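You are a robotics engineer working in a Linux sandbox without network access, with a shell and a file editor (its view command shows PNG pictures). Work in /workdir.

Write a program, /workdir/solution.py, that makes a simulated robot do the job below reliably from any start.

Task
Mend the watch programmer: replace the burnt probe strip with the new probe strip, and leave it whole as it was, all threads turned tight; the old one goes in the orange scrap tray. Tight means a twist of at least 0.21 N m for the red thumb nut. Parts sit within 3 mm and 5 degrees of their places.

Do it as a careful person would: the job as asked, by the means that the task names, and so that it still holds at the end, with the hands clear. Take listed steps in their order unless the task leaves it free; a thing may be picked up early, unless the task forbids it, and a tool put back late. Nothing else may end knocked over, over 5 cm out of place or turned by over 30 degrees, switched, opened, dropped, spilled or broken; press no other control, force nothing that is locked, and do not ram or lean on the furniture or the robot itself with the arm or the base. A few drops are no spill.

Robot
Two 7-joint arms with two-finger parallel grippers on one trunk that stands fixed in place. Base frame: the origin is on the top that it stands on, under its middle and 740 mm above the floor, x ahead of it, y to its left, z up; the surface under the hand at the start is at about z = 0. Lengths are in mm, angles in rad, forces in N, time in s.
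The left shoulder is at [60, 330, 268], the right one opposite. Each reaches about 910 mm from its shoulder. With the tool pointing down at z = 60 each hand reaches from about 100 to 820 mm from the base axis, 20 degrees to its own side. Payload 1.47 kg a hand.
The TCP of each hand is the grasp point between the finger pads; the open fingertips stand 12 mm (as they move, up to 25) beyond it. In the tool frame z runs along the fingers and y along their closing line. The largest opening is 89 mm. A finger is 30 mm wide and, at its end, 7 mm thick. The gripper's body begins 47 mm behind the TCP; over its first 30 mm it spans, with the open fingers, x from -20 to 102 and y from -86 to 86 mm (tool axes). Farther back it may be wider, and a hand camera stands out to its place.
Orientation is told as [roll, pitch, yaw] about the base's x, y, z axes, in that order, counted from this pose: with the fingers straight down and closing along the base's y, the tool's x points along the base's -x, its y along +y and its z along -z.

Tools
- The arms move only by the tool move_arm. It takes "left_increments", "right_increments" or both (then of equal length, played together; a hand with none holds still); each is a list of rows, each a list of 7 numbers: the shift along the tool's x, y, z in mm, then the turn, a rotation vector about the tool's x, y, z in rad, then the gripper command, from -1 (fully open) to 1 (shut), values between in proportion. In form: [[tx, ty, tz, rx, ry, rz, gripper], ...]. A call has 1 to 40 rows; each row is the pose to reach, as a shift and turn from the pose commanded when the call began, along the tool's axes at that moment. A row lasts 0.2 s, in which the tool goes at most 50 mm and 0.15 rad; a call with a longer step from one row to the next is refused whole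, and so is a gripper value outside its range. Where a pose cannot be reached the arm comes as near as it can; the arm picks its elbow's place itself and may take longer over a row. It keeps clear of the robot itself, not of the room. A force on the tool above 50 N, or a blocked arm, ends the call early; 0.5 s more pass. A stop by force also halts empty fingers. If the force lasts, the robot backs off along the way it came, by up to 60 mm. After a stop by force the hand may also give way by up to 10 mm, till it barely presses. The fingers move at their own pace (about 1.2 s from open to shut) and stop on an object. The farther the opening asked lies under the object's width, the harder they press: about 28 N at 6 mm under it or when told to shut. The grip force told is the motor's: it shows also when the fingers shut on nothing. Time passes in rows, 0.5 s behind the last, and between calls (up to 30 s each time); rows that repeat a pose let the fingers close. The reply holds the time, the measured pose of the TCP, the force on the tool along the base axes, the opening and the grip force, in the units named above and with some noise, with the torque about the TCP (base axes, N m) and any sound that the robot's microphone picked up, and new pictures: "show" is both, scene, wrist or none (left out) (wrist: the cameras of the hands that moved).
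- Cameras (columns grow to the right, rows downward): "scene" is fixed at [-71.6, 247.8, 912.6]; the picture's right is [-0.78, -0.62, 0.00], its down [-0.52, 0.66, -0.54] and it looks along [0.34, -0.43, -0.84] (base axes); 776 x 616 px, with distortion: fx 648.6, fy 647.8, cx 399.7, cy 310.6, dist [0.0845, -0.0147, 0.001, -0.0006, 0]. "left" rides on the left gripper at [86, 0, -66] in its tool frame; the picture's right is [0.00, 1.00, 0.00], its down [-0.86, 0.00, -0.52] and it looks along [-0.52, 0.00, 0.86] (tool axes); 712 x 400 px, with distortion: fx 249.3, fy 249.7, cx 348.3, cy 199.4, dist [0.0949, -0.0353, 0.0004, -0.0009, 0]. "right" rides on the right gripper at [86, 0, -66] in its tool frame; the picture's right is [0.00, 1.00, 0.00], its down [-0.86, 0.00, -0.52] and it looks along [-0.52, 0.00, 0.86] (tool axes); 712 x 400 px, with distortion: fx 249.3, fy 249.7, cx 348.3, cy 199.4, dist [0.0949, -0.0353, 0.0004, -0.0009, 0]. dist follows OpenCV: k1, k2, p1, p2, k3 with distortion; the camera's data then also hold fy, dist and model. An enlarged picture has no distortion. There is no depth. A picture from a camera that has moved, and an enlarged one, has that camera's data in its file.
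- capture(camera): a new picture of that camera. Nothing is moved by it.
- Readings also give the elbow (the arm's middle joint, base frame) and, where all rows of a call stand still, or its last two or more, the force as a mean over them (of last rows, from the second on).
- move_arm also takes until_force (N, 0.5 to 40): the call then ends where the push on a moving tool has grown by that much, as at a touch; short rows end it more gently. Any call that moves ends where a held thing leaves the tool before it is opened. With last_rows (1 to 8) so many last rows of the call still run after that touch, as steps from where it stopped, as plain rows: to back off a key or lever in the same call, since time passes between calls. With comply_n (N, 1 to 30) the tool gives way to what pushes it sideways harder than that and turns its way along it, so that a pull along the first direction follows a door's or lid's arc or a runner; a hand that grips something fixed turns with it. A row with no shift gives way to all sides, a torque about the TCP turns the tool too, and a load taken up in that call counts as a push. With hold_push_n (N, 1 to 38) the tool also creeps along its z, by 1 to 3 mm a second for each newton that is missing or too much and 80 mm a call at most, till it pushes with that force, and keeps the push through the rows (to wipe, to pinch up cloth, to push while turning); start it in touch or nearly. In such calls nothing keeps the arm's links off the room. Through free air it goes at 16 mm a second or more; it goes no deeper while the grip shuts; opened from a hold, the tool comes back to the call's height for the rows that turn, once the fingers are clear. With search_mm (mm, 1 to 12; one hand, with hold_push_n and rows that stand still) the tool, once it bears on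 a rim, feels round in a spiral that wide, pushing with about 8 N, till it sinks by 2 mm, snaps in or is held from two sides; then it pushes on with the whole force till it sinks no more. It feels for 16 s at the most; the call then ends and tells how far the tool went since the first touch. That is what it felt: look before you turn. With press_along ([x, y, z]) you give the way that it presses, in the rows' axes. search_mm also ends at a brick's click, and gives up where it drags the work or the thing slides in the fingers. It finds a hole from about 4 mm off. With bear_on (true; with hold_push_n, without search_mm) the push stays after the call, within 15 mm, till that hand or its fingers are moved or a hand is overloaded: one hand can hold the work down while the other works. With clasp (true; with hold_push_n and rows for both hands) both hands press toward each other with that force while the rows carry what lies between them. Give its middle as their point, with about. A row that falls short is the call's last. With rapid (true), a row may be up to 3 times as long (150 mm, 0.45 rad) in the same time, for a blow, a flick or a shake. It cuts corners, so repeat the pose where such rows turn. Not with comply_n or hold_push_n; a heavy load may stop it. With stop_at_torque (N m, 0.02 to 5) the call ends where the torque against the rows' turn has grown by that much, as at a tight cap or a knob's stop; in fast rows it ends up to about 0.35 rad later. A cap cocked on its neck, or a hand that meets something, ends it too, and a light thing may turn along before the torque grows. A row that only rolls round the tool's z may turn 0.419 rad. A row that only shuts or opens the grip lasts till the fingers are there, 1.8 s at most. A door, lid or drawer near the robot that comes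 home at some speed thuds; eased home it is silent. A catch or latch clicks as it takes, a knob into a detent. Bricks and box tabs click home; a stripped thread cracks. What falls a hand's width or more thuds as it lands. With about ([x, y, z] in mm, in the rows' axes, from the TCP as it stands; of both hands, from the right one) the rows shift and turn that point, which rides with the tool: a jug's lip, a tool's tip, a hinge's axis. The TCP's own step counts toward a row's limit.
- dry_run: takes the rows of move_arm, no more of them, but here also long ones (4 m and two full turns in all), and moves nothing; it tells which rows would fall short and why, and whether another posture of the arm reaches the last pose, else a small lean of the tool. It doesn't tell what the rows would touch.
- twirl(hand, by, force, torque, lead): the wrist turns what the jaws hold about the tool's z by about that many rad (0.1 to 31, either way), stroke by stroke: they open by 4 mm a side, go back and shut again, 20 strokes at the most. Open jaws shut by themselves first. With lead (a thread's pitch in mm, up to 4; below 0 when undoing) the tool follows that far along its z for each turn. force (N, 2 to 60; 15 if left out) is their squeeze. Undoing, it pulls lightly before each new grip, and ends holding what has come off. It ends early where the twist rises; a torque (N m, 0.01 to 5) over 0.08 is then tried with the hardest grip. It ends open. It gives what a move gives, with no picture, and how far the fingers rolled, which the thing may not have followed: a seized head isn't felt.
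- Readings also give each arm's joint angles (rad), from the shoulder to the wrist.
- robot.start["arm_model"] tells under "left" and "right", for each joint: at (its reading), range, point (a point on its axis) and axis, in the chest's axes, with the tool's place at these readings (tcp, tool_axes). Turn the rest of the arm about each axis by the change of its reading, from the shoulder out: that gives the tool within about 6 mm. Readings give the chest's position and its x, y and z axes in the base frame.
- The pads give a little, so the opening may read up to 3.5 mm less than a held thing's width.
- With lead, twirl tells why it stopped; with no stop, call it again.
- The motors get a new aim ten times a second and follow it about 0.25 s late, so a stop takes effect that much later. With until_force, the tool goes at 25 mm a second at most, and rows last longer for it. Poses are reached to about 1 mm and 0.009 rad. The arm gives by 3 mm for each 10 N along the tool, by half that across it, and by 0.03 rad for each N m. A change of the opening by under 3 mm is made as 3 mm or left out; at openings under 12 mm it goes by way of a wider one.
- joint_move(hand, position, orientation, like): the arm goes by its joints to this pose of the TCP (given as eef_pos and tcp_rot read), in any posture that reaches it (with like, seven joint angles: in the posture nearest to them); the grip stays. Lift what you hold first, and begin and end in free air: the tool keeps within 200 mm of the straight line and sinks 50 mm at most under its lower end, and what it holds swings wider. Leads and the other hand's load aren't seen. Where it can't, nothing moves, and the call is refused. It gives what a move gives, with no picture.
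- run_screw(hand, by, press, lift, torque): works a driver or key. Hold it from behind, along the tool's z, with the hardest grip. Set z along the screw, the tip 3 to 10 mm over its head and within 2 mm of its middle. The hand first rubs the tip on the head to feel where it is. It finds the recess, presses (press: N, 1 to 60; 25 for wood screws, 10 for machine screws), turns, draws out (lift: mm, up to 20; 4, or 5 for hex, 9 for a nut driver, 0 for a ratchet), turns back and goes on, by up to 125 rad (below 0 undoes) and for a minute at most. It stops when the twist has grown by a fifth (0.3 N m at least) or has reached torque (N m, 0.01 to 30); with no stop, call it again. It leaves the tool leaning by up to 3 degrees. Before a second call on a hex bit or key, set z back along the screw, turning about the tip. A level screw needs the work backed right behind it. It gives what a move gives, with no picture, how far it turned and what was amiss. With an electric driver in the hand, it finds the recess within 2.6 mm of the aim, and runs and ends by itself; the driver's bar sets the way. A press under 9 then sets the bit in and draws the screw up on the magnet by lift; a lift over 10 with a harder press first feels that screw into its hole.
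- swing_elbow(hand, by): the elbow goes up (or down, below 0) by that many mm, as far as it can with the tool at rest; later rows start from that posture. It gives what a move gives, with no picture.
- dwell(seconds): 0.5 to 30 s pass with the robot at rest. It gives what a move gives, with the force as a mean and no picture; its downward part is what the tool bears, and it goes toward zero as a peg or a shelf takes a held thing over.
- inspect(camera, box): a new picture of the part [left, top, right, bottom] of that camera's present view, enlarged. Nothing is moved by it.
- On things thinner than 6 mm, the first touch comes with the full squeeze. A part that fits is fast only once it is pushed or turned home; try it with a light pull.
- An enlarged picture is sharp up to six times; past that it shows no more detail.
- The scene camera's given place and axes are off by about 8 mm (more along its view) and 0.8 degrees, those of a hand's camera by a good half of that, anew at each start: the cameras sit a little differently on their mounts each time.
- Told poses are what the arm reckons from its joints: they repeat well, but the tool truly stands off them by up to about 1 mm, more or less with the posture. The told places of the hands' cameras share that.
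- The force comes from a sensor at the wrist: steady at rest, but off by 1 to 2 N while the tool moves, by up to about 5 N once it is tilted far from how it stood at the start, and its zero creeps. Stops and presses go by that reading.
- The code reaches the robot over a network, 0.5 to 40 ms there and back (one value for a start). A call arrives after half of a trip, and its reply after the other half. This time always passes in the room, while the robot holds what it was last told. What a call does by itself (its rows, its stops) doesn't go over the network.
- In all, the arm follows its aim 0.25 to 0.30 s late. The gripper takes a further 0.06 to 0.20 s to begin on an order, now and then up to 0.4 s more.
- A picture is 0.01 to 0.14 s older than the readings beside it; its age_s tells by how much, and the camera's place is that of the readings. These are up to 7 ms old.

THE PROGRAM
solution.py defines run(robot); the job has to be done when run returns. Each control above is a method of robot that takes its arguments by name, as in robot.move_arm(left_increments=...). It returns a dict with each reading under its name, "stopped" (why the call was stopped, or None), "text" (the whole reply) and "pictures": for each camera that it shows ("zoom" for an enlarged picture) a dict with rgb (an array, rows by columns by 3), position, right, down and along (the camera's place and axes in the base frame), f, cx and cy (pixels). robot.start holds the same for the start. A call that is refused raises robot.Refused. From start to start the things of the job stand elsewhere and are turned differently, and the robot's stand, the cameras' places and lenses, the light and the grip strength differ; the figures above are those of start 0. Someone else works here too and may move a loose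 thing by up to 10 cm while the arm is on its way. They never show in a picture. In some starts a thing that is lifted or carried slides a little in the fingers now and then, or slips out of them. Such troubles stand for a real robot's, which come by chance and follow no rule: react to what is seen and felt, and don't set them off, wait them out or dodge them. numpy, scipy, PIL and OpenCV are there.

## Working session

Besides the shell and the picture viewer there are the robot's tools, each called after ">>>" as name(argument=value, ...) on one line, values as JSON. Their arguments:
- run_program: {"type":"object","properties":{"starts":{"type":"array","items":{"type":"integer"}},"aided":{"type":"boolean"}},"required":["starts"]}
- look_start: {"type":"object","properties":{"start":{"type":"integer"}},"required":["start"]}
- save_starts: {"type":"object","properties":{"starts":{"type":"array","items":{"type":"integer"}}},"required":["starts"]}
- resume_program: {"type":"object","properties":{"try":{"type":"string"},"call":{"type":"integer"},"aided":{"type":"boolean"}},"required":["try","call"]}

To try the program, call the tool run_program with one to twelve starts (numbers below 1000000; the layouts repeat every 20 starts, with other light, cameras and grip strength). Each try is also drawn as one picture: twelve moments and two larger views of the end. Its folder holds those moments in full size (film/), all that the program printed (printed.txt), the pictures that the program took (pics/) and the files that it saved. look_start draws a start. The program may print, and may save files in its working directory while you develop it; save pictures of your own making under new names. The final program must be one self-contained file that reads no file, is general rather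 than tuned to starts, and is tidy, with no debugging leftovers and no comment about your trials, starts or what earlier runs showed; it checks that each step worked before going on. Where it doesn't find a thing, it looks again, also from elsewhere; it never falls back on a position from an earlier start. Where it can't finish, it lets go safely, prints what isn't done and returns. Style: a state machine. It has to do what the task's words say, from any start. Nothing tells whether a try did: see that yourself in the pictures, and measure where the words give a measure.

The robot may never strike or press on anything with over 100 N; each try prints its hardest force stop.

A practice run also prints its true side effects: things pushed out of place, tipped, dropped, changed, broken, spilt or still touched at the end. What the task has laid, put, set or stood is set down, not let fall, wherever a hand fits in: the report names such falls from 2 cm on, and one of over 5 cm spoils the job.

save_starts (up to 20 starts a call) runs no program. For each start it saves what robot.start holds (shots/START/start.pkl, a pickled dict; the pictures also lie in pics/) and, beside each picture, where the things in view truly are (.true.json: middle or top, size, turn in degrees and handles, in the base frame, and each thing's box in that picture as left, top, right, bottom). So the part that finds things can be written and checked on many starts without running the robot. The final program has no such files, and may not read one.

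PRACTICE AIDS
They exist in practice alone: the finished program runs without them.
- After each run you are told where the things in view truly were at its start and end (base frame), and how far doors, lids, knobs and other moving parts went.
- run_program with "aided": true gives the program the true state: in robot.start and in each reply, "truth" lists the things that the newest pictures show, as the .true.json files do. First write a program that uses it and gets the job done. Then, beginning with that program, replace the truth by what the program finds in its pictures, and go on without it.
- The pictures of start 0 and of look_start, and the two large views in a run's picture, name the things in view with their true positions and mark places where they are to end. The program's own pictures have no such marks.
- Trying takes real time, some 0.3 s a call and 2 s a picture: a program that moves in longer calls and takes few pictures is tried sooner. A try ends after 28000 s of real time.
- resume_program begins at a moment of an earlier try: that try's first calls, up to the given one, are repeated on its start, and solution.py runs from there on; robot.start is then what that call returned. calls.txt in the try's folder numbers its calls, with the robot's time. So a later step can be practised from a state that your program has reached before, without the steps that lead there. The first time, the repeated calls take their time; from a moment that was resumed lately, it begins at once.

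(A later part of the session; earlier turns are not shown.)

```bash
cd /workdir && cat src/50_arm.py src/55_wrench.py src/60_planning.py
```

```text
# ---------------------------------------------------------------- arms

def line(start, end, step=45.0, angle=0.14):
    """Poses from start to end, evenly spaced."""
    way = inverse(start) @ end
    six = np.r_[way[:3, 3], rotvec(way[:3, :3])]
    count = int(np.ceil(max(np.linalg.norm(six[:3]) / step, np.linalg.norm(six[3:]) / angle, 1e-6)))
    return [start @ nudge(six * (k + 1) / count) for k in range(count)]


def finger_length(opening):
    """How far the fingertips stand beyond the TCP."""
    return np.interp(opening, (30, 40, 55, 70, 89), (25, 24.2, 21.7, 18.5, 12))


class Arm:
    """One arm with its gripper and camera. pose is where it is, aim where it was told to be."""

    ROWS = 40
    GIVE = 0.35     # mm for each N along the tool

    def __init__(self, robot, side):
        model = robot.start["arm_model"][side]
        self.robot, self.side = robot, side
        self.base = np.add(model["point"][0], robot.start["chest position"])[:2]
        self.mirror = np.sign(model["axis"][0][2])
        self.camera = Camera()
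        self.opening = WIDE_OPEN
        self.read(robot.start)
        self.aim = self.pose
        first = View(robot.start["pictures"][side], self.camera)
        self.mount = inverse(self.pose) @ first.told

    def read(self, reply):
        def reading(name):
            return np.array(reply[f"{self.side}_{name}"], float)

        self.pose = frame(reading("eef_pos"), Rotation.from_euler("xyz", reading("tcp_rot")).as_matrix() @ TOOL_AT_ZERO)
        self.force = reading("mean force" if f"{self.side}_mean force" in reply else "wrist_force")
        self.torque = reading("ft_torque")
        self.width = float(reading("grip_width"))

    def bearing(self, poses):
        """The direction from the arm's base to these poses."""
        return np.arctan2(poses[..., 1, 3] - self.base[1], poses[..., 0, 3] - self.base[0])

    def roll(self, poses):
        """The turn of the last joint at these poses: zero with the camera facing away from the base."""
        return wrap(np.arctan2(poses[..., 1, 0], poses[..., 0, 0]) - self.bearing(poses))

    def rows(self, poses, openings):
        rows, last = [], np.zeros(3)
        for pose, opening in zip(poses, openings):
            way = inverse(self.aim) @ pose
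            vector = rotvec(way[:3, :3])
            longer = vector * (1 - 2 * np.pi / max(np.linalg.norm(vector), 1e-9))
            last = min(vector, longer, key=lambda choice: np.linalg.norm(choice - last))
            rows.append(np.round([*way[:3, 3], *last, 1 - 2 * opening / WIDE_OPEN], 5).tolist())
        return {f"{self.side}_increments": rows}

    def follow(self, poses, openings=None, **stops):
        """Go through the poses, one a row. Tells whether one of the stops ended the move."""
        openings = openings or [self.opening] * len(poses)
        for first in range(0, len(poses), self.ROWS):
            batch = slice(first, first + self.ROWS)
            reply = self.robot.move_arm(**self.rows(poses[batch], openings[batch]), **stops)
            self.read(reply)
            self.aim, self.opening = poses[batch][-1], openings[batch][-1]
            stopped, short = reply["stopped"], "out of reach" in reply["text"]
            if stopped or (short and np.abs(self.aim - self.pose).max() > 3):
                self.aim = self.pose
                if not stopped:
                    raise OutOfReach(f"the {self.side} arm falls short")
                if "left the tool" in stopped:
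                    raise Slipped(f"it slipped out of the {self.side} hand")
                if not stops:
                    raise Setback(stopped)
                return True
        return False

    def glide(self, goal, step=45.0, rest=0, **stops):
        return self.follow(line(self.aim, goal, step) + [goal] * rest, **stops)

    def settle(self, goal):
        """Go to a pose in free air, and take out what the arm falls short of it."""
        self.glide(goal, step=20, rest=1)
        for _ in range(2):
            miss = inverse(goal) @ self.pose
            if np.abs(miss[:2, 3]).max() < 0.35 and np.abs(rotvec(miss[:3, :3])).max() < 0.003:
                break
            self.aim = self.pose
            self.glide(goal, rest=1)

    def sink(self, level, step, force):
        """Go straight down to a level, past what only rubs, till something bears the tool up."""
        before = self.pose[2, 3]
        while before > level + 1 and self.glide(at_height(self.aim, level), step, until_force=force):
            if self.pose[2, 3] > before - 1:
                return
            before = self.pose[2, 3]

    def feel_in(self, push, reach):
        """Bear down and feel round in a spiral till the held thing sinks in."""
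        if not self.follow([self.aim] * 3, hold_push_n=push, search_mm=reach):
            self.aim = raised(self.pose, -self.GIVE * push)

    def feel_play(self, start, reach):
        """Lean the held thing to four sides against what it sits in. Gives the pose in the middle of its play."""
        middle = start
        for way in (shift(x=reach), shift(y=reach)):
            ends = []
            for side in (way, inverse(way)):
                self.glide(middle @ side, step=reach, rest=1)
                ends.append(inverse(middle) @ self.pose)
            middle = middle @ flat(*np.mean(ends, 0)[:2, 3], 0, np.mean([heading(end) for end in ends]))
        return middle

    def grip(self, opening):
        self.follow([self.aim], [opening])

    def jump(self, goal):
        """Go by the joints, into the posture with the elbow straight above the arm."""
        like = [self.mirror * self.bearing(goal), 0, 0, 2.0, 0, 1.2, -self.mirror * self.roll(goal)]
        orientation = Rotation.from_matrix(goal[:3, :3] @ TOOL_AT_ZERO).as_euler("xyz")
        reply = self.robot.joint_move(hand=self.side, position=goal[:3, 3].tolist(),
                                      orientation=orientation.tolist(), like=[float(angle) for angle in like])
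        self.read(reply)
        self.aim = self.pose if reply["stopped"] else goal
        if reply["stopped"]:
            raise Setback(reply["stopped"])

    def reaches(self, poses):
        return "fall short" not in self.robot.dry_run(**self.rows(poses, [self.opening] * len(poses)))["text"]

    def fingers(self):
        """The fingers as blinds for the hand's camera."""
        inner, tip = self.width / 2, finger_length(self.width) + 2
        boxes = [((-15, inner - 1, -60), (15, inner + 16, tip)), ((-13, inner + 10, -70), (13, inner + 32, tip - 42))]
        return [(pose, *box) for pose in (self.pose, self.pose @ spin(z=np.pi)) for box in boxes]

    def look(self):
        """A view from the hand's camera, with its place reckoned from the TCP's."""
        view = View(self.robot.capture(camera=self.side)["pictures"][self.side], self.camera, self.fingers())
        self.pose = frame(self.pose[:3, 3], view.told[:3, :3] @ self.mount[:3, :3].T)
        view.told = self.pose @ self.mount
        return view


# ---------------------------------------------------------------- threads

LEAD = 1.25 / (2 * np.pi)    # mm for each rad
THREAD_LENGTH = 7.4          # from where a nut catches down to its seat
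STROKE = 2 * np.pi * 4 / 7   # a whole number of the nut's lobes
UNDO, DO_UP = 1, -1
SEATED = 0.12                # N m


class Wrench:
    """A hand that has a thumb nut on its stud. Turns count anticlockwise from above."""

    def __init__(self, arm, nut, seat_height, middle):
        self.arm = arm
        self.axis = nut[:2, 3].copy()
        self.seat_height = seat_height
        self.rise = nut[2, 3] - seat_height
        self.middle = middle     # of the rolls that the strokes use

    def turn(self, angle, step=0.4, **stops):
        """Turn the nut along its thread. Tells whether one of the stops ended that."""
        arm, start = self.arm, self.arm.aim
        count = int(np.ceil(abs(angle) / step))
        spoke = start[:3, 3] - np.r_[self.axis, 0]
        stopped = arm.follow([frame(apply(flat(*self.axis, LEAD * part, part), spoke), start[:3, :3]) @ spin(z=-part)
                              for part in angle * np.arange(1, count + 1) / count], **stops)
        self.rise += LEAD * (arm.roll(arm.aim) - arm.roll(start))
        self.axis += 0.05 * np.clip(arm.force[:2], -15, 15)
        return stopped

    def regrip(self, sense):
        """Let go, roll back to where a stroke in this sense begins, and take hold again."""
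        arm = self.arm
        centred = downward(*self.axis, self.seat_height + self.rise + NUT.grip_height, heading(arm.aim))
        angle = self.middle - sense * STROKE / 2 - arm.roll(centred)
        rolls = [centred @ spin(z=-part) for part in np.linspace(0, angle, int(abs(angle) / 0.4) + 2)]
        poses = [arm.aim, *rolls, rolls[-1]]
        arm.follow(poses, [NUT.size[1] + 12] * (len(poses) - 1) + [NUT.squeeze])
        if not NUT.is_between(arm.width):
            raise Slipped("the nut is no longer between the fingers")

    def is_fast(self):
        """Pull lightly at the nut, to feel whether its thread holds it."""
        arm, rest, level = self.arm, self.arm.aim, self.arm.pose[2, 3]
        arm.follow([at_height(rest, level + 1.5)] + [at_height(rest, level + 3)] * 3)
        fast = arm.pose[2, 3] < level + 1.0
        arm.follow([rest])
        return fast

    def run_off(self):
        """Undo the nut till its thread no longer holds it."""
        self.turn(UNDO * 0.4, step=0.1)
        self.turn(UNDO * (STROKE - 0.4))
        while self.rise < THREAD_LENGTH or self.is_fast():
            if self.rise > 2 * THREAD_LENGTH:
                raise Setback("the nut doesn't come off its thread")
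            self.regrip(UNDO)
            self.turn(UNDO * STROKE)

    def catch(self):
        """With the nut resting on the start of the thread, press lightly and turn till it holds."""
        arm = self.arm
        for push in (4, 7, 10):
            self.rise = THREAD_LENGTH
            arm.follow([at_height(arm.aim, arm.pose[2, 3] - arm.GIVE * push)] * 2)
            if self.turn(DO_UP * STROKE, step=0.3, stop_at_torque=0.3):
                raise Setback("the nut binds on the start of its thread")
            if self.is_fast():
                return
            self.turn(UNDO * STROKE)
        raise Setback("the nut doesn't catch its thread")

    def run_on(self):
        """Run the nut down to just above its seat; any farther, a nut on its own would tip the bar up."""
        while self.rise > LEAD * STROKE + 0.2:
            self.regrip(DO_UP)
            self.turn(DO_UP * STROKE)

    def seat(self):
        """Run the nut down till it bears."""
        for _ in range(5):
            if self.turn(DO_UP * STROKE, step=0.1, stop_at_torque=SEATED):
                return
            self.regrip(DO_UP)
        raise Setback("the nut doesn't come to bear")

    def tighten(self, twist):
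        """Turn on in small steps till the wrist steadily reads this twist. Gives what it reads."""
        readings = [0.0, 0.0]
        self.regrip(DO_UP)
        for _ in range(int(STROKE / 0.05)):
            self.turn(DO_UP * 0.05)
            readings.append(self.arm.torque[2])
            if np.median(readings[-3:]) >= twist:
                break
        return float(np.median(readings[-3:]))


# ---------------------------------------------------------------- room to move in

CARRY_FLOOR = 45.0
MARGIN = 9.0


def hand_balls(opening):
    """The hand as balls (x, y, z, radius) in the tool's frame."""
    half, tip = opening / 2, finger_length(opening)
    one_side = [(-7, half + 4, tip - 6, 6), (7, half + 4, tip - 6, 6), (0, half + 9, tip - 26, 16),
                (0, half + 16, -30, 22), (0, half + 18, -66, 24), (0, 35, -100, 42)]
    middle = [(84, 0, -68, 24), (55, 0, -95, 28), (0, 0, -70, 24), (0, 0, -150, 52), (0, 0, -210, 70), (0, 0, -270, 90)]
    return np.array(one_side + [(x, -y, z, r) for x, y, z, r in one_side] + middle, float)


def load_balls(kind, held):
    points = apply(held, kind.underside)
    return np.column_stack([points, np.zeros(len(points))])


def clearance(poses, balls, obstacles):
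    """For each pose, the least gap between the balls and the obstacles (pose, low, high, rounding)."""
    centres = np.einsum("nij,mj->nmi", poses[:, :3, :3], balls[:, :3]) + poses[:, None, :3, 3]
    gaps = np.full(len(poses), np.inf)
    for pose, low, high, rounding in obstacles:
        local = apply(inverse(pose), centres)
        outside = np.linalg.norm(np.maximum(np.maximum(low - local, local - high), 0), axis=2)
        gaps = np.minimum(gaps, (outside - balls[:, 3]).min(1) - rounding)
    return gaps


def nearest_reach(z):
    """How near to its own base a hand gets with its fingers down."""
    return np.interp(z, (25, 60, 120), (185, 172, 155))


class Room:
    """What stands on the table, and which poses and ways are good for the arms."""

    def __init__(self, arms, parts):
        self.arms, self.parts = arms, parts
        self.device = self.tray = self.leaflet = None
        self.chart = Chart()
        self.bare = self.inland = None
        self.walls = []
        self.spoilt = []     # arms, with poses that they fell short of
        self.taken = []      # boxes on the table where a part met something

    def place_under(self, pose):
        for place, centre, half in ((Place.SEAT, self.device, (139, 54)), (Place.TRAY, self.tray, (130, 60))):
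            if np.all(np.abs((inverse(centre) @ pose)[:2, 3]) < half):
                return place
        return Place.TABLE

    def map_table(self, views):
        """Note how far each cell is from anything that isn't bare table, and from the table's outline."""
        bare = np.any([self.chart.paint(view, brown, 0) > 0.5 for view in views], 0)
        bare = ndimage.binary_opening(ndimage.binary_closing(bare, border_value=1), iterations=3)
        labels, _ = ndimage.label(bare)
        table = labels == np.bincount(labels[bare]).argmax()
        outline = cv2.fillConvexPoly(np.zeros(bare.shape, np.uint8),
                                     cv2.convexHull(cv2.findNonZero(table.astype(np.uint8))), 1)
        self.bare, self.inland = (ndimage.distance_transform_edt(mask) * self.chart.cell for mask in (table, outline))
        (_, right, _), (back, _, _) = np.percentile(self.chart.points[table], (0.2, 99.8), axis=0)
        print("   walls", back, right)
        self.walls = [(frame(), low, np.add(low, 4000), 0)
                      for low in ((back, -2000, -2000), (-2000, right - 4000, -2000))]

    def fixtures(self):
        """The leaflet, the camera stand, the arms' columns and the walls behind and to the right of the table."""
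        half = LEAFLET_WIDTH / 2 + 6
        boxes = [(self.leaflet @ spin(x=LEAFLET_LEAN), (-half, 0, -170), (half, LEAFLET_SLOPE + 10, 0), 5),
                 (frame(), (0, 0, 0), (0, 0, 700), 48), (frame(), (0, 0, 150), (0, 0, 200), 70)]
        for arm in self.arms:
            boxes += [(shift(*arm.base), (0, 0, 0), (0, 0, 300), 48), (shift(*arm.base), (0, 0, 270), (0, 0, 300), 85)]
        return boxes + self.walls

    def things(self, but=None, at=None):
        """The low things, but for one part and for what makes up the place that the hand is at."""
        boxes = [(part.pose, *part.kind.box, 0) for part in self.parts
                 if part is not but and part.pose is not None and (part.place is not at or at in (None, Place.TABLE))]
        if at is not Place.SEAT:
            boxes += [(self.device, (-140, -55, 0), (140, 55, 40), 0), (self.device, (-160, -9, 0), (160, 9, 9), 0)]
            boxes += [(self.device, (x - 9, -9, 0), (x + 9, 9, STUD_TOP), 0) for x in (-STUD_X, STUD_X)]
        if at is not Place.TRAY:
            boxes.append((self.tray, (-130, -60, 0), (130, 60, 34), 0))
        return boxes

    def blinds(self, but=None, at=None):
        return [box[:3] for box in self.fixtures()[:1] + self.things(but, at)]

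    def strain(self, arm, poses, opening, obstacles):
        """How awkward each pose is for the arm; infinite where it is out of reach or the hand has no room."""
        places = poses[:, :2, 3]
        other = next(each for each in self.arms if each is not arm)
        reach, roll = np.linalg.norm(places - arm.base, axis=1), np.abs(arm.roll(poses))
        from_other, from_stand = np.linalg.norm(places - other.base, axis=1), np.linalg.norm(places, axis=1)
        gap = clearance(poses, hand_balls(opening), obstacles)
        cost = (4 * ramp(reach, 260, 150) ** 2 + 3 * ramp(reach, 480, 700) ** 2 + 2 * ramp(roll, 1.5, 2.7) ** 2
                + 3 * ramp(from_other, 250, 160) ** 2 + 3 * ramp(from_stand, 190, 110) ** 2 + 3 * ramp(gap, 25, 0) ** 2)
        for spoilt_arm, pose in self.spoilt:
            if spoilt_arm is arm:
                cost += 6 * ((np.linalg.norm(places - pose[:2, 3], axis=1) < 25) & (poses[:, :3, 0] @ pose[:3, 0] > 0.8))
        possible = ((reach > nearest_reach(poses[:, 2, 3])) & (reach < 700) & (roll < 2.7)
                    & (from_other > 160) & (from_stand > 110) & (gap > 1))
        return np.where(possible, cost, np.inf)

    def route(self, arm, start, goal, balls, but=None):
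        """Waypoints from start to goal, as low as the things between allow; None if there is no way."""
        obstacles = self.fixtures() + self.things(but)
        rolls = arm.roll(start), arm.roll(goal)
        count = int(max(apart(start, goal) / 25, abs(rolls[1] - rolls[0]) / 0.14)) + 2
        shares = np.linspace(0, 1, count)
        lowest = CARRY_FLOOR + (balls[:, 2] + balls[:, 3]).max()
        heights = np.arange(lowest, 420, 6.0)
        for bulge, delay in itertools.product((0, 50, 100), (1.0, 2.5, 0.4)):
            spokes = np.outer(1 - shares, start[:2, 3]) + np.outer(shares, goal[:2, 3]) - arm.base
            reach = np.linalg.norm(spokes, axis=1)
            outward = np.maximum(reach, np.interp(shares, (0, 0.3, 0.7, 1), (0, 220, 220, 0)))
            places = arm.base + spokes * ((outward + bulge * np.sin(np.pi * shares)) / reach)[:, None]
            azimuths = np.arctan2(spokes[:, 1], spokes[:, 0]) + rolls[0] + (rolls[1] - rolls[0]) * shares ** delay
            level = np.array([downward(*place, 0, azimuth) for place, azimuth in zip(places, azimuths)])
            free = np.array([clearance(raised(level, z), balls, obstacles) > MARGIN for z in heights])
            if free.any(0).all():
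                need = ndimage.maximum_filter1d(heights[free.argmax(0)], 3)
                rising = np.maximum.accumulate(np.maximum(need, min(start[2, 3], goal[2, 3])))
                falling = np.maximum.accumulate(np.maximum(need, min(start[2, 3], goal[2, 3]))[::-1])[::-1]
                slope = np.interp(shares, (0, 1), (start[2, 3], goal[2, 3]))
                profile = np.maximum(np.minimum(rising, falling), slope * (but is None))
                return [raised(pose, z) for pose, z in zip(level, profile)] + [goal]
        return None

    def parking(self, arm, part, held):
        """Tool poses that set the part down on bare table with room round it, and what each costs."""
        places = self.chart.points[::4, ::4].reshape(-1, 3)
        places = places[(self.chart.at(self.bare, places) > 30) & (self.chart.at(self.inland, places) > 110)
                        & (np.linalg.norm(places - self.device[:3, 3], axis=1) < 480)]
        poses = np.concatenate([np.tile(downward(0, 0, part.kind.grip_height, heading(self.device) + azimuth),
                                        (len(places), 1, 1)) for azimuth in np.arange(8) * np.pi / 4])
        poses[:, :2, 3] = np.tile(places[:, :2], (8, 1))
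        load = load_balls(part.kind, held)
        feet = np.einsum("nij,mj->nmi", poses[:, :3, :3], load[:, :3]) + poses[:, None, :3, 3]
        poses = poses[self.chart.at(self.bare, feet).min(1) > 18]
        obstacles = self.fixtures() + self.things(part) + self.taken
        elbow_room = clearance(poses, load, obstacles)
        poses, elbow_room = poses[elbow_room > 26], elbow_room[elbow_room > 26]
        distance = np.linalg.norm(poses[:, :2, 3] - self.device[:2, 3], axis=1)
        behind = apply(inverse(self.leaflet), poses[:, :3, 3])[:, 1]
        cost = (self.strain(arm, poses, part.kind.opening, obstacles) + ramp(elbow_room, 55, 25) + distance / 300
                + 3 * ramp(behind, -60, 60))
        return poses, cost
```

```bash
cd /workdir && sed -n 1,400p src/70_job.py
```

```text
# ---------------------------------------------------------------- the job

TRANSIT = 350.0          # the TCP's height for moves over the leaflet
TRAY_FLOOR = 4.0
STUD_NECK = 16.0         # a stud's threaded end; below it the stud is thicker
GOOD_FIT = 0.6
IN_HAND = (3, 1, 3, 0.002, 0.03, 0.01)    # how far a part may shift and turn between the pads
TIGHT = 0.35             # N m; the job asks for 0.21
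SETBACKS_A_STEP = 7
ALL_ROUND = (-2.1, -0.7, 0.7, 2.1)
NUT_IN_HAND = (1.5, 1.5, 1.0, 0.01, 0.01, 0.1)
PROBES = ([(0, 0), (1, 0), (-1, 0), (0, 1), (0, -1), (2, 0), (-2, 0)],
          [(0, 0), (1.2, 1.2), (-1.2, -1.2), (-1.2, 1.2), (1.2, -1.2), (0, 2), (0, -2)])


class State(enum.Enum):
    SURVEY = enum.auto()
    CALIBRATE = enum.auto()
    NEXT = enum.auto()
    PLAN = enum.auto()
    SIGHT = enum.auto()
    GRASP = enum.auto()
    UNSCREW = enum.auto()
    LIFT = enum.auto()
    CARRY = enum.auto()
    ENTER = enum.auto()
    CENTRE = enum.auto()
    LOWER = enum.auto()
    SCREW = enum.auto()
    TIGHTEN = enum.auto()
    RELEASE = enum.auto()
    VERIFY = enum.auto()
    RECOVER = enum.auto()
    FIND = enum.auto()
    SEARCH = enum.auto()
    INSPECT = enum.auto()
    WITHDRAW = enum.auto()
    END = enum.auto()


class Job:
    """The state machine. Each state is the method of its name, and gives the next state."""

    def __init__(self, robot):
        self.robot = robot
        self.arms = [Arm(robot, "left"), Arm(robot, "right")]
        self.scene_camera = Camera()
        first, second = (Part(f"{side} thumb nut", NUT, shift(x, 0, 84), Place.SEAT)
                         for side, x in (("left", -STUD_X), ("right", STUD_X)))
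        bar = Part("clamp bar", BAR, shift(z=66), Place.SEAT)
        plate = Part("nest plate", PLATE, shift(z=47), Place.SEAT)
        burnt = Part("burnt probe strip", STRIP, shift(z=35), Place.SEAT)
        self.new = Part("new probe strip", STRIP, shift(z=35), Place.TABLE)
        self.room = Room(self.arms, [first, second, bar, plate, burnt, self.new])
        self.steps = [Step(part, Place.TABLE) for part in (first, second, bar, plate)] + [Step(burnt, Place.TRAY)]
        self.steps += [Step(part, Place.SEAT) for part in (self.new, plate, bar, first, second)]
        # The bar rocks on the modules, so the nuts are drawn up in turns, with the bar level.
        self.steps += [Step(second, Place.SEAT, SEATED, slack=0.8), Step(first, Place.SEAT, SEATED),
                       Step(second, Place.SEAT, TIGHT), Step(first, Place.SEAT, TIGHT)]
        self.views = []
        self.device_for = {}     # the programmer's pose as each arm reckons it
        self.parked = set()
        self.setbacks = 0
        self.arm = self.part = self.target = None
        self.held = None         # the part's pose in the tool's frame
        self.seen = None         # the same as the camera makes it out, which is a little off in height and pitch
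        self.clarity = 0.0       # the share of its edges that the camera made out then
        self.goal = None         # the pose that it is to be brought to
        self.holding = False

    def run(self):
        state = State.SURVEY
        while state is not State.END:
            state = self.advance(state)

    def advance(self, state):
        try:
            return getattr(self, state.name.lower())()
        except (Setback, self.robot.Refused) as trouble:
            print(f"Setback in {state.name}: {trouble}")
            self.setbacks += 1
            if isinstance(trouble, Slipped) and self.holding:
                self.part.pose, self.holding = self.arm.pose @ self.held, False
            if isinstance(trouble, OutOfReach):
                self.room.spoilt.append((self.arm, self.arm.pose))
            return State.END if state is State.WITHDRAW or self.setbacks > 2 * SETBACKS_A_STEP else State.RECOVER

    # ------------------------------------------------------------ getting about

    def lookout(self, arm, z, azimuth=0.0):
        """A pose high before the arm's base, with the camera looking down on the table."""
        return downward(*arm.base, z, azimuth) @ shift(x=210) @ spin(y=0.4)

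    def above(self, arm, pose):
        """The pose at the height for long moves that lies nearest to straight above this one."""
        spoke = pose[:2, 3] - arm.base
        place = arm.base + spoke * np.clip(np.linalg.norm(spoke), 200, 560) / np.linalg.norm(spoke)
        return downward(*place, TRANSIT, heading(pose))

    def park(self, arm):
        if arm not in self.parked:
            if arm.aim[2, 3] < TRANSIT - 5:
                clear = at_height(arm.aim, max(arm.aim[2, 3], 200))
                arm.follow(line(arm.aim, clear) + line(clear, self.above(arm, arm.aim)))
            arm.jump(self.lookout(arm, 620))
            self.parked.add(arm)

    def travel(self, goal):
        """Bring the working hand to a pose in free air, with the other arm out of the way."""
        arm = self.arm
        for other in self.arms:
            if other is not arm:
                self.park(other)
        if arm in self.parked:
            self.parked.remove(arm)
            arm.jump(self.above(arm, goal))
        balls = hand_balls(arm.opening)
        if self.holding:
            balls = np.vstack([balls, load_balls(self.part.kind, self.held)])
        waypoints = self.room.route(arm, arm.aim, goal, balls, self.part if self.holding else None)
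        if waypoints is None:
            raise OutOfReach(f"the {arm.side} hand has no clear way")
        legs = zip([arm.aim] + waypoints, waypoints)
        arm.follow([pose for leg in legs for pose in line(*leg, 30 if self.holding else 45, 0.145)] + [goal])

    def easiest(self, poses, reluctance=0.7):
        """Of these poses in free air the one that suits the working arm best, the earlier the better; or None."""
        cost = self.room.strain(self.arm, np.array(poses), self.arm.opening, self.room.fixtures())
        cost += reluctance * np.arange(len(poses))
        return poses[cost.argmin()] if np.isfinite(cost.min()) else None

    def scene(self):
        return View(self.robot.capture(camera="scene")["pictures"]["scene"], self.scene_camera)

    def overview(self, swing=0.0):
        """Pictures of the whole table from both hands, swung inward by so much, and from the scene camera."""
        views = []
        for arm in sorted(self.arms, key=lambda each: each is not self.arm):
            self.park(arm)
        for arm in self.arms:
            arm.jump(self.lookout(arm, 480, -swing * np.sign(arm.base[1])))
            arm.glide(arm.aim)
            views.append(arm.look())
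            arm.jump(self.lookout(arm, 620))
        views.append(self.scene())
        for view in views:
            if view.camera.table is None:
                view.camera.table = table_colour(view)
        return views

    def views_from(self, choices):
        """The working hand's views, each from the easiest of some poses, as far as it reaches them."""
        views = []
        for poses in choices:
            if (pose := self.easiest(poses)) is not None:
                self.travel(pose)
                views.append(self.arm.look())
        return views

    def views_round(self, centre, rolls):
        """Views of a place from above, one for each roll."""
        azimuths = self.arm.bearing(centre) + np.array(rolls)
        return self.views_from([downward(*centre[:2, 3], z, azimuth) @ shift(x) for x in (60, 30, 0, -30)]
                               for azimuth, z in zip(azimuths, itertools.cycle((230, 190))))

    def views_close(self):
        """Views straight down on the nuts, from where the hand will be when it brings the long parts."""
        ends = [self.room.device @ spin(z=side) for side in (0, np.pi)]
        poses = [downward(*(end @ shift(x=40))[:2, 3], 135, heading(end)) for end in ends]
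        return self.views_from([pose] for pose in sorted(poses, key=self.arm.roll, reverse=True))

    # ------------------------------------------------------------ getting to know the table

    def survey(self):
        """Find the programmer, the leaflet, the tray and the new strip."""
        room, self.views = self.room, []
        for swing in (0.0, 0.6, 1.1):
            self.views += self.overview(swing)
            score, device = NUT_PAIR.find(self.views, room.chart)
            room.device = device if inverse(device)[1, 3] < 0 else device @ spin(z=np.pi)
            if min(score, self.find_surroundings()) > 0.35:
                return State.CALIBRATE
        raise Setback("not all things of the job are in sight")

    def find_surroundings(self):
        room = self.room
        hand_views = [view for view in self.views if view.camera is not self.scene_camera]
        leaflet_score, room.leaflet = find_leaflet(hand_views, room.device)
        tray_score, room.tray = TRAY_BLOT.find(self.views, room.chart)
        strip_score, self.new.pose = STRIP.blot.find(self.views, room.chart, blinds=room.blinds(self.new))
        room.map_table(self.views)
        return min(leaflet_score, tray_score, strip_score)

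    def calibrate(self):
        """Each hand looks at the programmer from all round, to learn how its camera sits and where the studs are."""
        room = self.room
        for self.arm in [arm for arm in self.arms if arm not in self.device_for]:
            views = self.views_round(room.device, np.array(ALL_ROUND) + 0.15 * self.setbacks)
            if len(views) < 2:
                raise Setback(f"the {self.arm.side} hand can't look at the programmer")
            self.arm.camera.error = np.zeros(6)
            pose, share = calibrate(views, room.device, self.arm.camera)
            if share < 0.5:
                raise Setback(f"the {self.arm.side} camera doesn't make out the programmer")
            room.device = pose
            self.device_for[self.arm], _ = refine(whole_shape(), pose, views + 2 * self.views_close(),
                                                  (3, 3, 0, 0, 0, 0.02), camera=self.arm.camera)
            print("   near", self.arm.camera.error[:3], (1000 * self.arm.camera.error[3:]).round(), self.device_for[self.arm][:2, 3], heading(self.device_for[self.arm]))
        scene = self.views[-1]
        score, seen = NUT_PAIR.find([scene], Chart.around(room.device, 200))
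        if score > 0.5:
            scene.camera.error[:3] += (room.device - seen)[:3, 3] @ scene.told[:3, :3]
        self.find_surroundings()
        for part in room.parts:
            if part.place is Place.SEAT:
                part.pose = room.device @ part.seat
        return State.NEXT

    # ------------------------------------------------------------ planning a step

    def next(self):
        """Take up the first step that is not done."""
        while self.steps and self.steps[0].done:
            print(f"Done: {self.steps.pop(0)}.")
            self.setbacks = 0
        if not self.steps:
            return State.INSPECT
        self.part = self.steps[0].part
        return State.PLAN

    def seat_for(self, arm):
        return self.device_for[arm] @ self.part.seat

    def pose_for(self, arm):
        return self.seat_for(arm) if self.part.place is Place.SEAT else self.part.pose

    def on_stud(self, pose):
        return self.part.kind is NUT and apart(pose, self.room.device @ self.part.seat) < 4

    def sense(self):
        """Which way the present step turns a nut that is on its stud."""
        return DO_UP if self.steps[0].twist and self.part.place is Place.SEAT else UNDO

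    def stroke_window(self, arm):
        """The middle of the best range of rolls for turning the nut on its stud, and what it costs."""
        middles, seat = np.linspace(-0.8, 0.8, 9), self.seat_for(arm)
        costs = [self.room.strain(arm, np.array([self.at_stud(arm, seat, middle + roll)
                                                 for roll in np.linspace(-STROKE / 2, STROKE / 2, 9)]),
                                  NUT.opening, self.room.fixtures()).max() for middle in middles]
        return middles[np.argmin(costs)], min(costs)

    @staticmethod
    def at_stud(arm, nut, roll):
        return downward(*nut[:2, 3], nut[2, 3] + NUT.grip_height, arm.bearing(nut) + roll)

    def grips(self, arm):
        """The ways to hold the part: its pose in the tool's frame, and what that way costs."""
        kind, pose = self.part.kind, self.pose_for(arm)
        if self.on_stud(pose):
            roll, cost = self.stroke_window(arm)
            return [(inverse(self.at_stud(arm, pose, roll - self.sense() * STROKE / 2)) @ pose, cost)]
        sides = (np.arange(14) + 0.5) * np.pi / 7 if kind is NUT else (0, np.pi)
        ways = [(spin(z=side) @ shift(x, 0, kind.grip_height) @ spin(x=np.pi), 0.4 * rank)
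                for side in sides for rank, x in enumerate(kind.grip_places)]
        obstacles = self.room.fixtures() + self.room.things(self.part, self.room.place_under(pose))
        strains = self.room.strain(arm, np.array([pose @ way for way, _ in ways]), kind.opening, obstacles)
        return [(inverse(way), cost + strain) for (way, cost), strain in zip(ways, strains)]

    def goals(self, arm, held, target):
        """Poses of the part at the target, and what each costs the arm with the part held like this."""
        room, kind = self.room, self.part.kind
        if target is Place.TABLE:
            tools, costs = room.parking(arm, self.part, held)
            return [(levelled(tools[k] @ held, 0), costs[k]) for k in np.argsort(costs)[:40:4]]
        home = raised(room.tray, TRAY_FLOOR) if target is Place.TRAY else self.seat_for(arm)
        if kind is NUT:
            roll, cost = self.stroke_window(arm)
            return [(flat(*home[:3, 3], heading(self.at_stud(arm, home, roll + STROKE / 2) @ held)), cost)]
        poses = [home @ spin(z=2 * np.pi * k / kind.symmetry) for k in range(kind.symmetry)]
        obstacles = room.fixtures() + room.things(self.part, target)
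        return list(zip(poses, room.strain(arm, np.array(poses) @ inverse(held), kind.opening, obstacles)))

    def choose(self, grips, target):
        """Settle on the best of these grips (arm, held, cost, tool pose) that has a way to the target."""
        part = self.part
        options = [(cost + more, arm, held, tool, goal) for arm, held, cost, tool in grips
                   for goal, more in self.goals(arm, held, target) if np.isfinite(more)]
        for _, arm, held, tool, goal in sorted(options, key=lambda option: option[0]):
            balls = np.vstack([hand_balls(part.kind.size[1]), load_balls(part.kind, held)])
            if self.room.route(arm, tool, goal @ inverse(held), balls, part):
                self.arm, self.held, self.goal, self.target = arm, held, goal, target
                return True
        return False

    def choose_anew(self, target):
        """With the part in hand, settle on a goal at the target."""
        return self.choose([(self.arm, self.held, 0, self.arm.aim)], target)

    def plan(self):
        """Choose the arm, the grip and the goal. Where no arm reaches both ends, the part goes by the table."""
        grips = [(arm, held, cost + 0.3 * (arm is not self.arm), self.pose_for(arm) @ inverse(held))
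                 for arm in self.arms for held, cost in self.grips(arm) if np.isfinite(cost)]
        grips.sort(key=lambda grip: grip[2])
        target = self.steps[0].place
        if (target is not Place.TABLE and self.choose(grips, target)) or self.choose(grips[:3], Place.TABLE):
            return State.SIGHT
        raise Setback(f"no hand can take the {self.part.name} to its place")

    # ------------------------------------------------------------ seeing the part

    def hover(self, tool):
        """Where the hand looks from at a part that it grips with this pose: if it can, so that it sees both ends."""
        kind = self.part.kind
        above = raised(downward(*tool[:3, 3], heading(tool)), 50 if kind is NUT else 95)
        best = self.easiest([above @ shift(max(kind.size[0] / 2 - 96 + self.held[0, 3], 0)), above], reluctance=5)
        return above if best is None else best

    def look_twice(self):
        """The hand's view from where it is, and one from a step aside, which gives depth."""
        arm = self.arm
        views = [arm.look()]
        aside = self.easiest([arm.aim @ shift(*step) for step in ((0, 60, -10), (0, -60, -10), (-50, 0, -10))])
        if aside is not None:
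            arm.glide(aside, rest=1)
            views.append(arm.look())
        return views

    def locate(self, views, guess, reach=0):
        """The part near the guess in a hand's views, or within reach of it by its colour; None if it isn't there.

        One view can't tell how high the part lies, so it is taken to lie as high as the guess.
        """
        kind, room, guesses, depth = self.part.kind, self.room, [guess], len(views) > 1
        if reach:
            score, spot = kind.blot.find(views, Chart.around(guess, reach + kind.size[0] / 2),
                                         blinds=room.blinds(self.part, Place.TRAY))
            if score > 0.3 and (apart(spot, guess) > 10 or abs(spot[:3, 0] @ guess[:3, 1]) > 0.06):
                guesses.append(levelled(facing_like(spot, guess), TRAY_FLOOR * (room.place_under(spot) is Place.TRAY)))
        fits = []
        for each in guesses:
            if self.on_stud(each):
                spans, freedom = (1.5, 1.5, 3 * depth, 0, 0, 0), (0.7, 0.7, 3 * depth, 0, 0, 0.1)
            elif room.place_under(each) is Place.SEAT:
                spans = (3, 3, 4.5 * depth, 0, 0.035 * depth, 0.012)
                freedom = (2, 2, 3 * depth, 0.02 * depth, 0.02 * depth, 0.02)
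            else:
                spans, freedom = (12, 7.5, 0, 0, 0, 0.06 * (kind is not NUT)), (3, 3, 0, 0, 0, 0.1)
            fits.append(fit(kind, each, views, spans, freedom))
        pose, share = max(fits, key=lambda pair: pair[1])
        return pose if share > GOOD_FIT else None

    def note(self, pose):
        """Keep the part's pose, and the place that it is in with that pose."""
        part, room = self.part, self.room
        part.pose, part.place = pose, room.place_under(pose)
        if part.place is Place.SEAT:
            off = apply(inverse(self.seat_for(self.arm)) @ pose, part.kind.ends)
            print("   off", off.round(1).tolist())
            if max(abs(off[:, 0].mean()), *np.abs(off[:, 1])) > 3 or off[:, 2].max() > 4:
                part.place = None
        elif part.place is Place.TRAY:
            if np.any(np.abs(apply(inverse(room.tray) @ pose, part.kind.underside)[:, :2]) > (120, 50)):
                part.place = None

    def sight(self):
        """Look at the part from above the planned grip."""
        arm, part = self.arm, self.part
        guess = self.pose_for(arm)
        self.travel(self.hover(guess @ inverse(self.held)))
        pose = self.locate([arm.look()], guess, 130 * (self.room.place_under(guess) is not Place.SEAT))
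        if pose is None:
            raise Setback(f"the {part.name} isn't where it was")
        if self.on_stud(pose):
            pose = frame(pose[:3, 3], guess[:3, :3])
        self.note(pose)
        return State.PLAN if apart(pose, guess) > 12 or abs(wrap(heading(pose) - heading(guess))) > 0.2 else State.GRASP

    # ------------------------------------------------------------ taking it

    def grasp(self):
        arm, part, kind = self.arm, self.part, self.part.kind
        tool = part.pose @ inverse(self.held)
        if not arm.reaches([raised(tool, 30), tool]):
            arm.pose = tool
            raise OutOfReach(f"the {arm.side} hand can't get down to the {part.name}")
        arm.opening = kind.opening
        arm.glide(raised(tool, 45))
        arm.settle(raised(tool, 22))
        pose = self.locate([arm.look()], part.pose)
        if pose is None or apart(pose, part.pose) > 4:
            raise Setback(f"the {part.name} is no longer under the hand")
        if arm.glide(tool, step=3.5, until_force=7) and arm.pose[2, 3] > tool[2, 3] + 2:
            raise Setback(f"the fingers meet something beside the {part.name}")
        arm.grip(kind.squeeze)
        if not kind.is_between(arm.width):
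            raise Setback(f"the fingers don't have the {part.name}")
        if self.on_stud(part.pose) and self.sense() == DO_UP:
            return State.TIGHTEN
```

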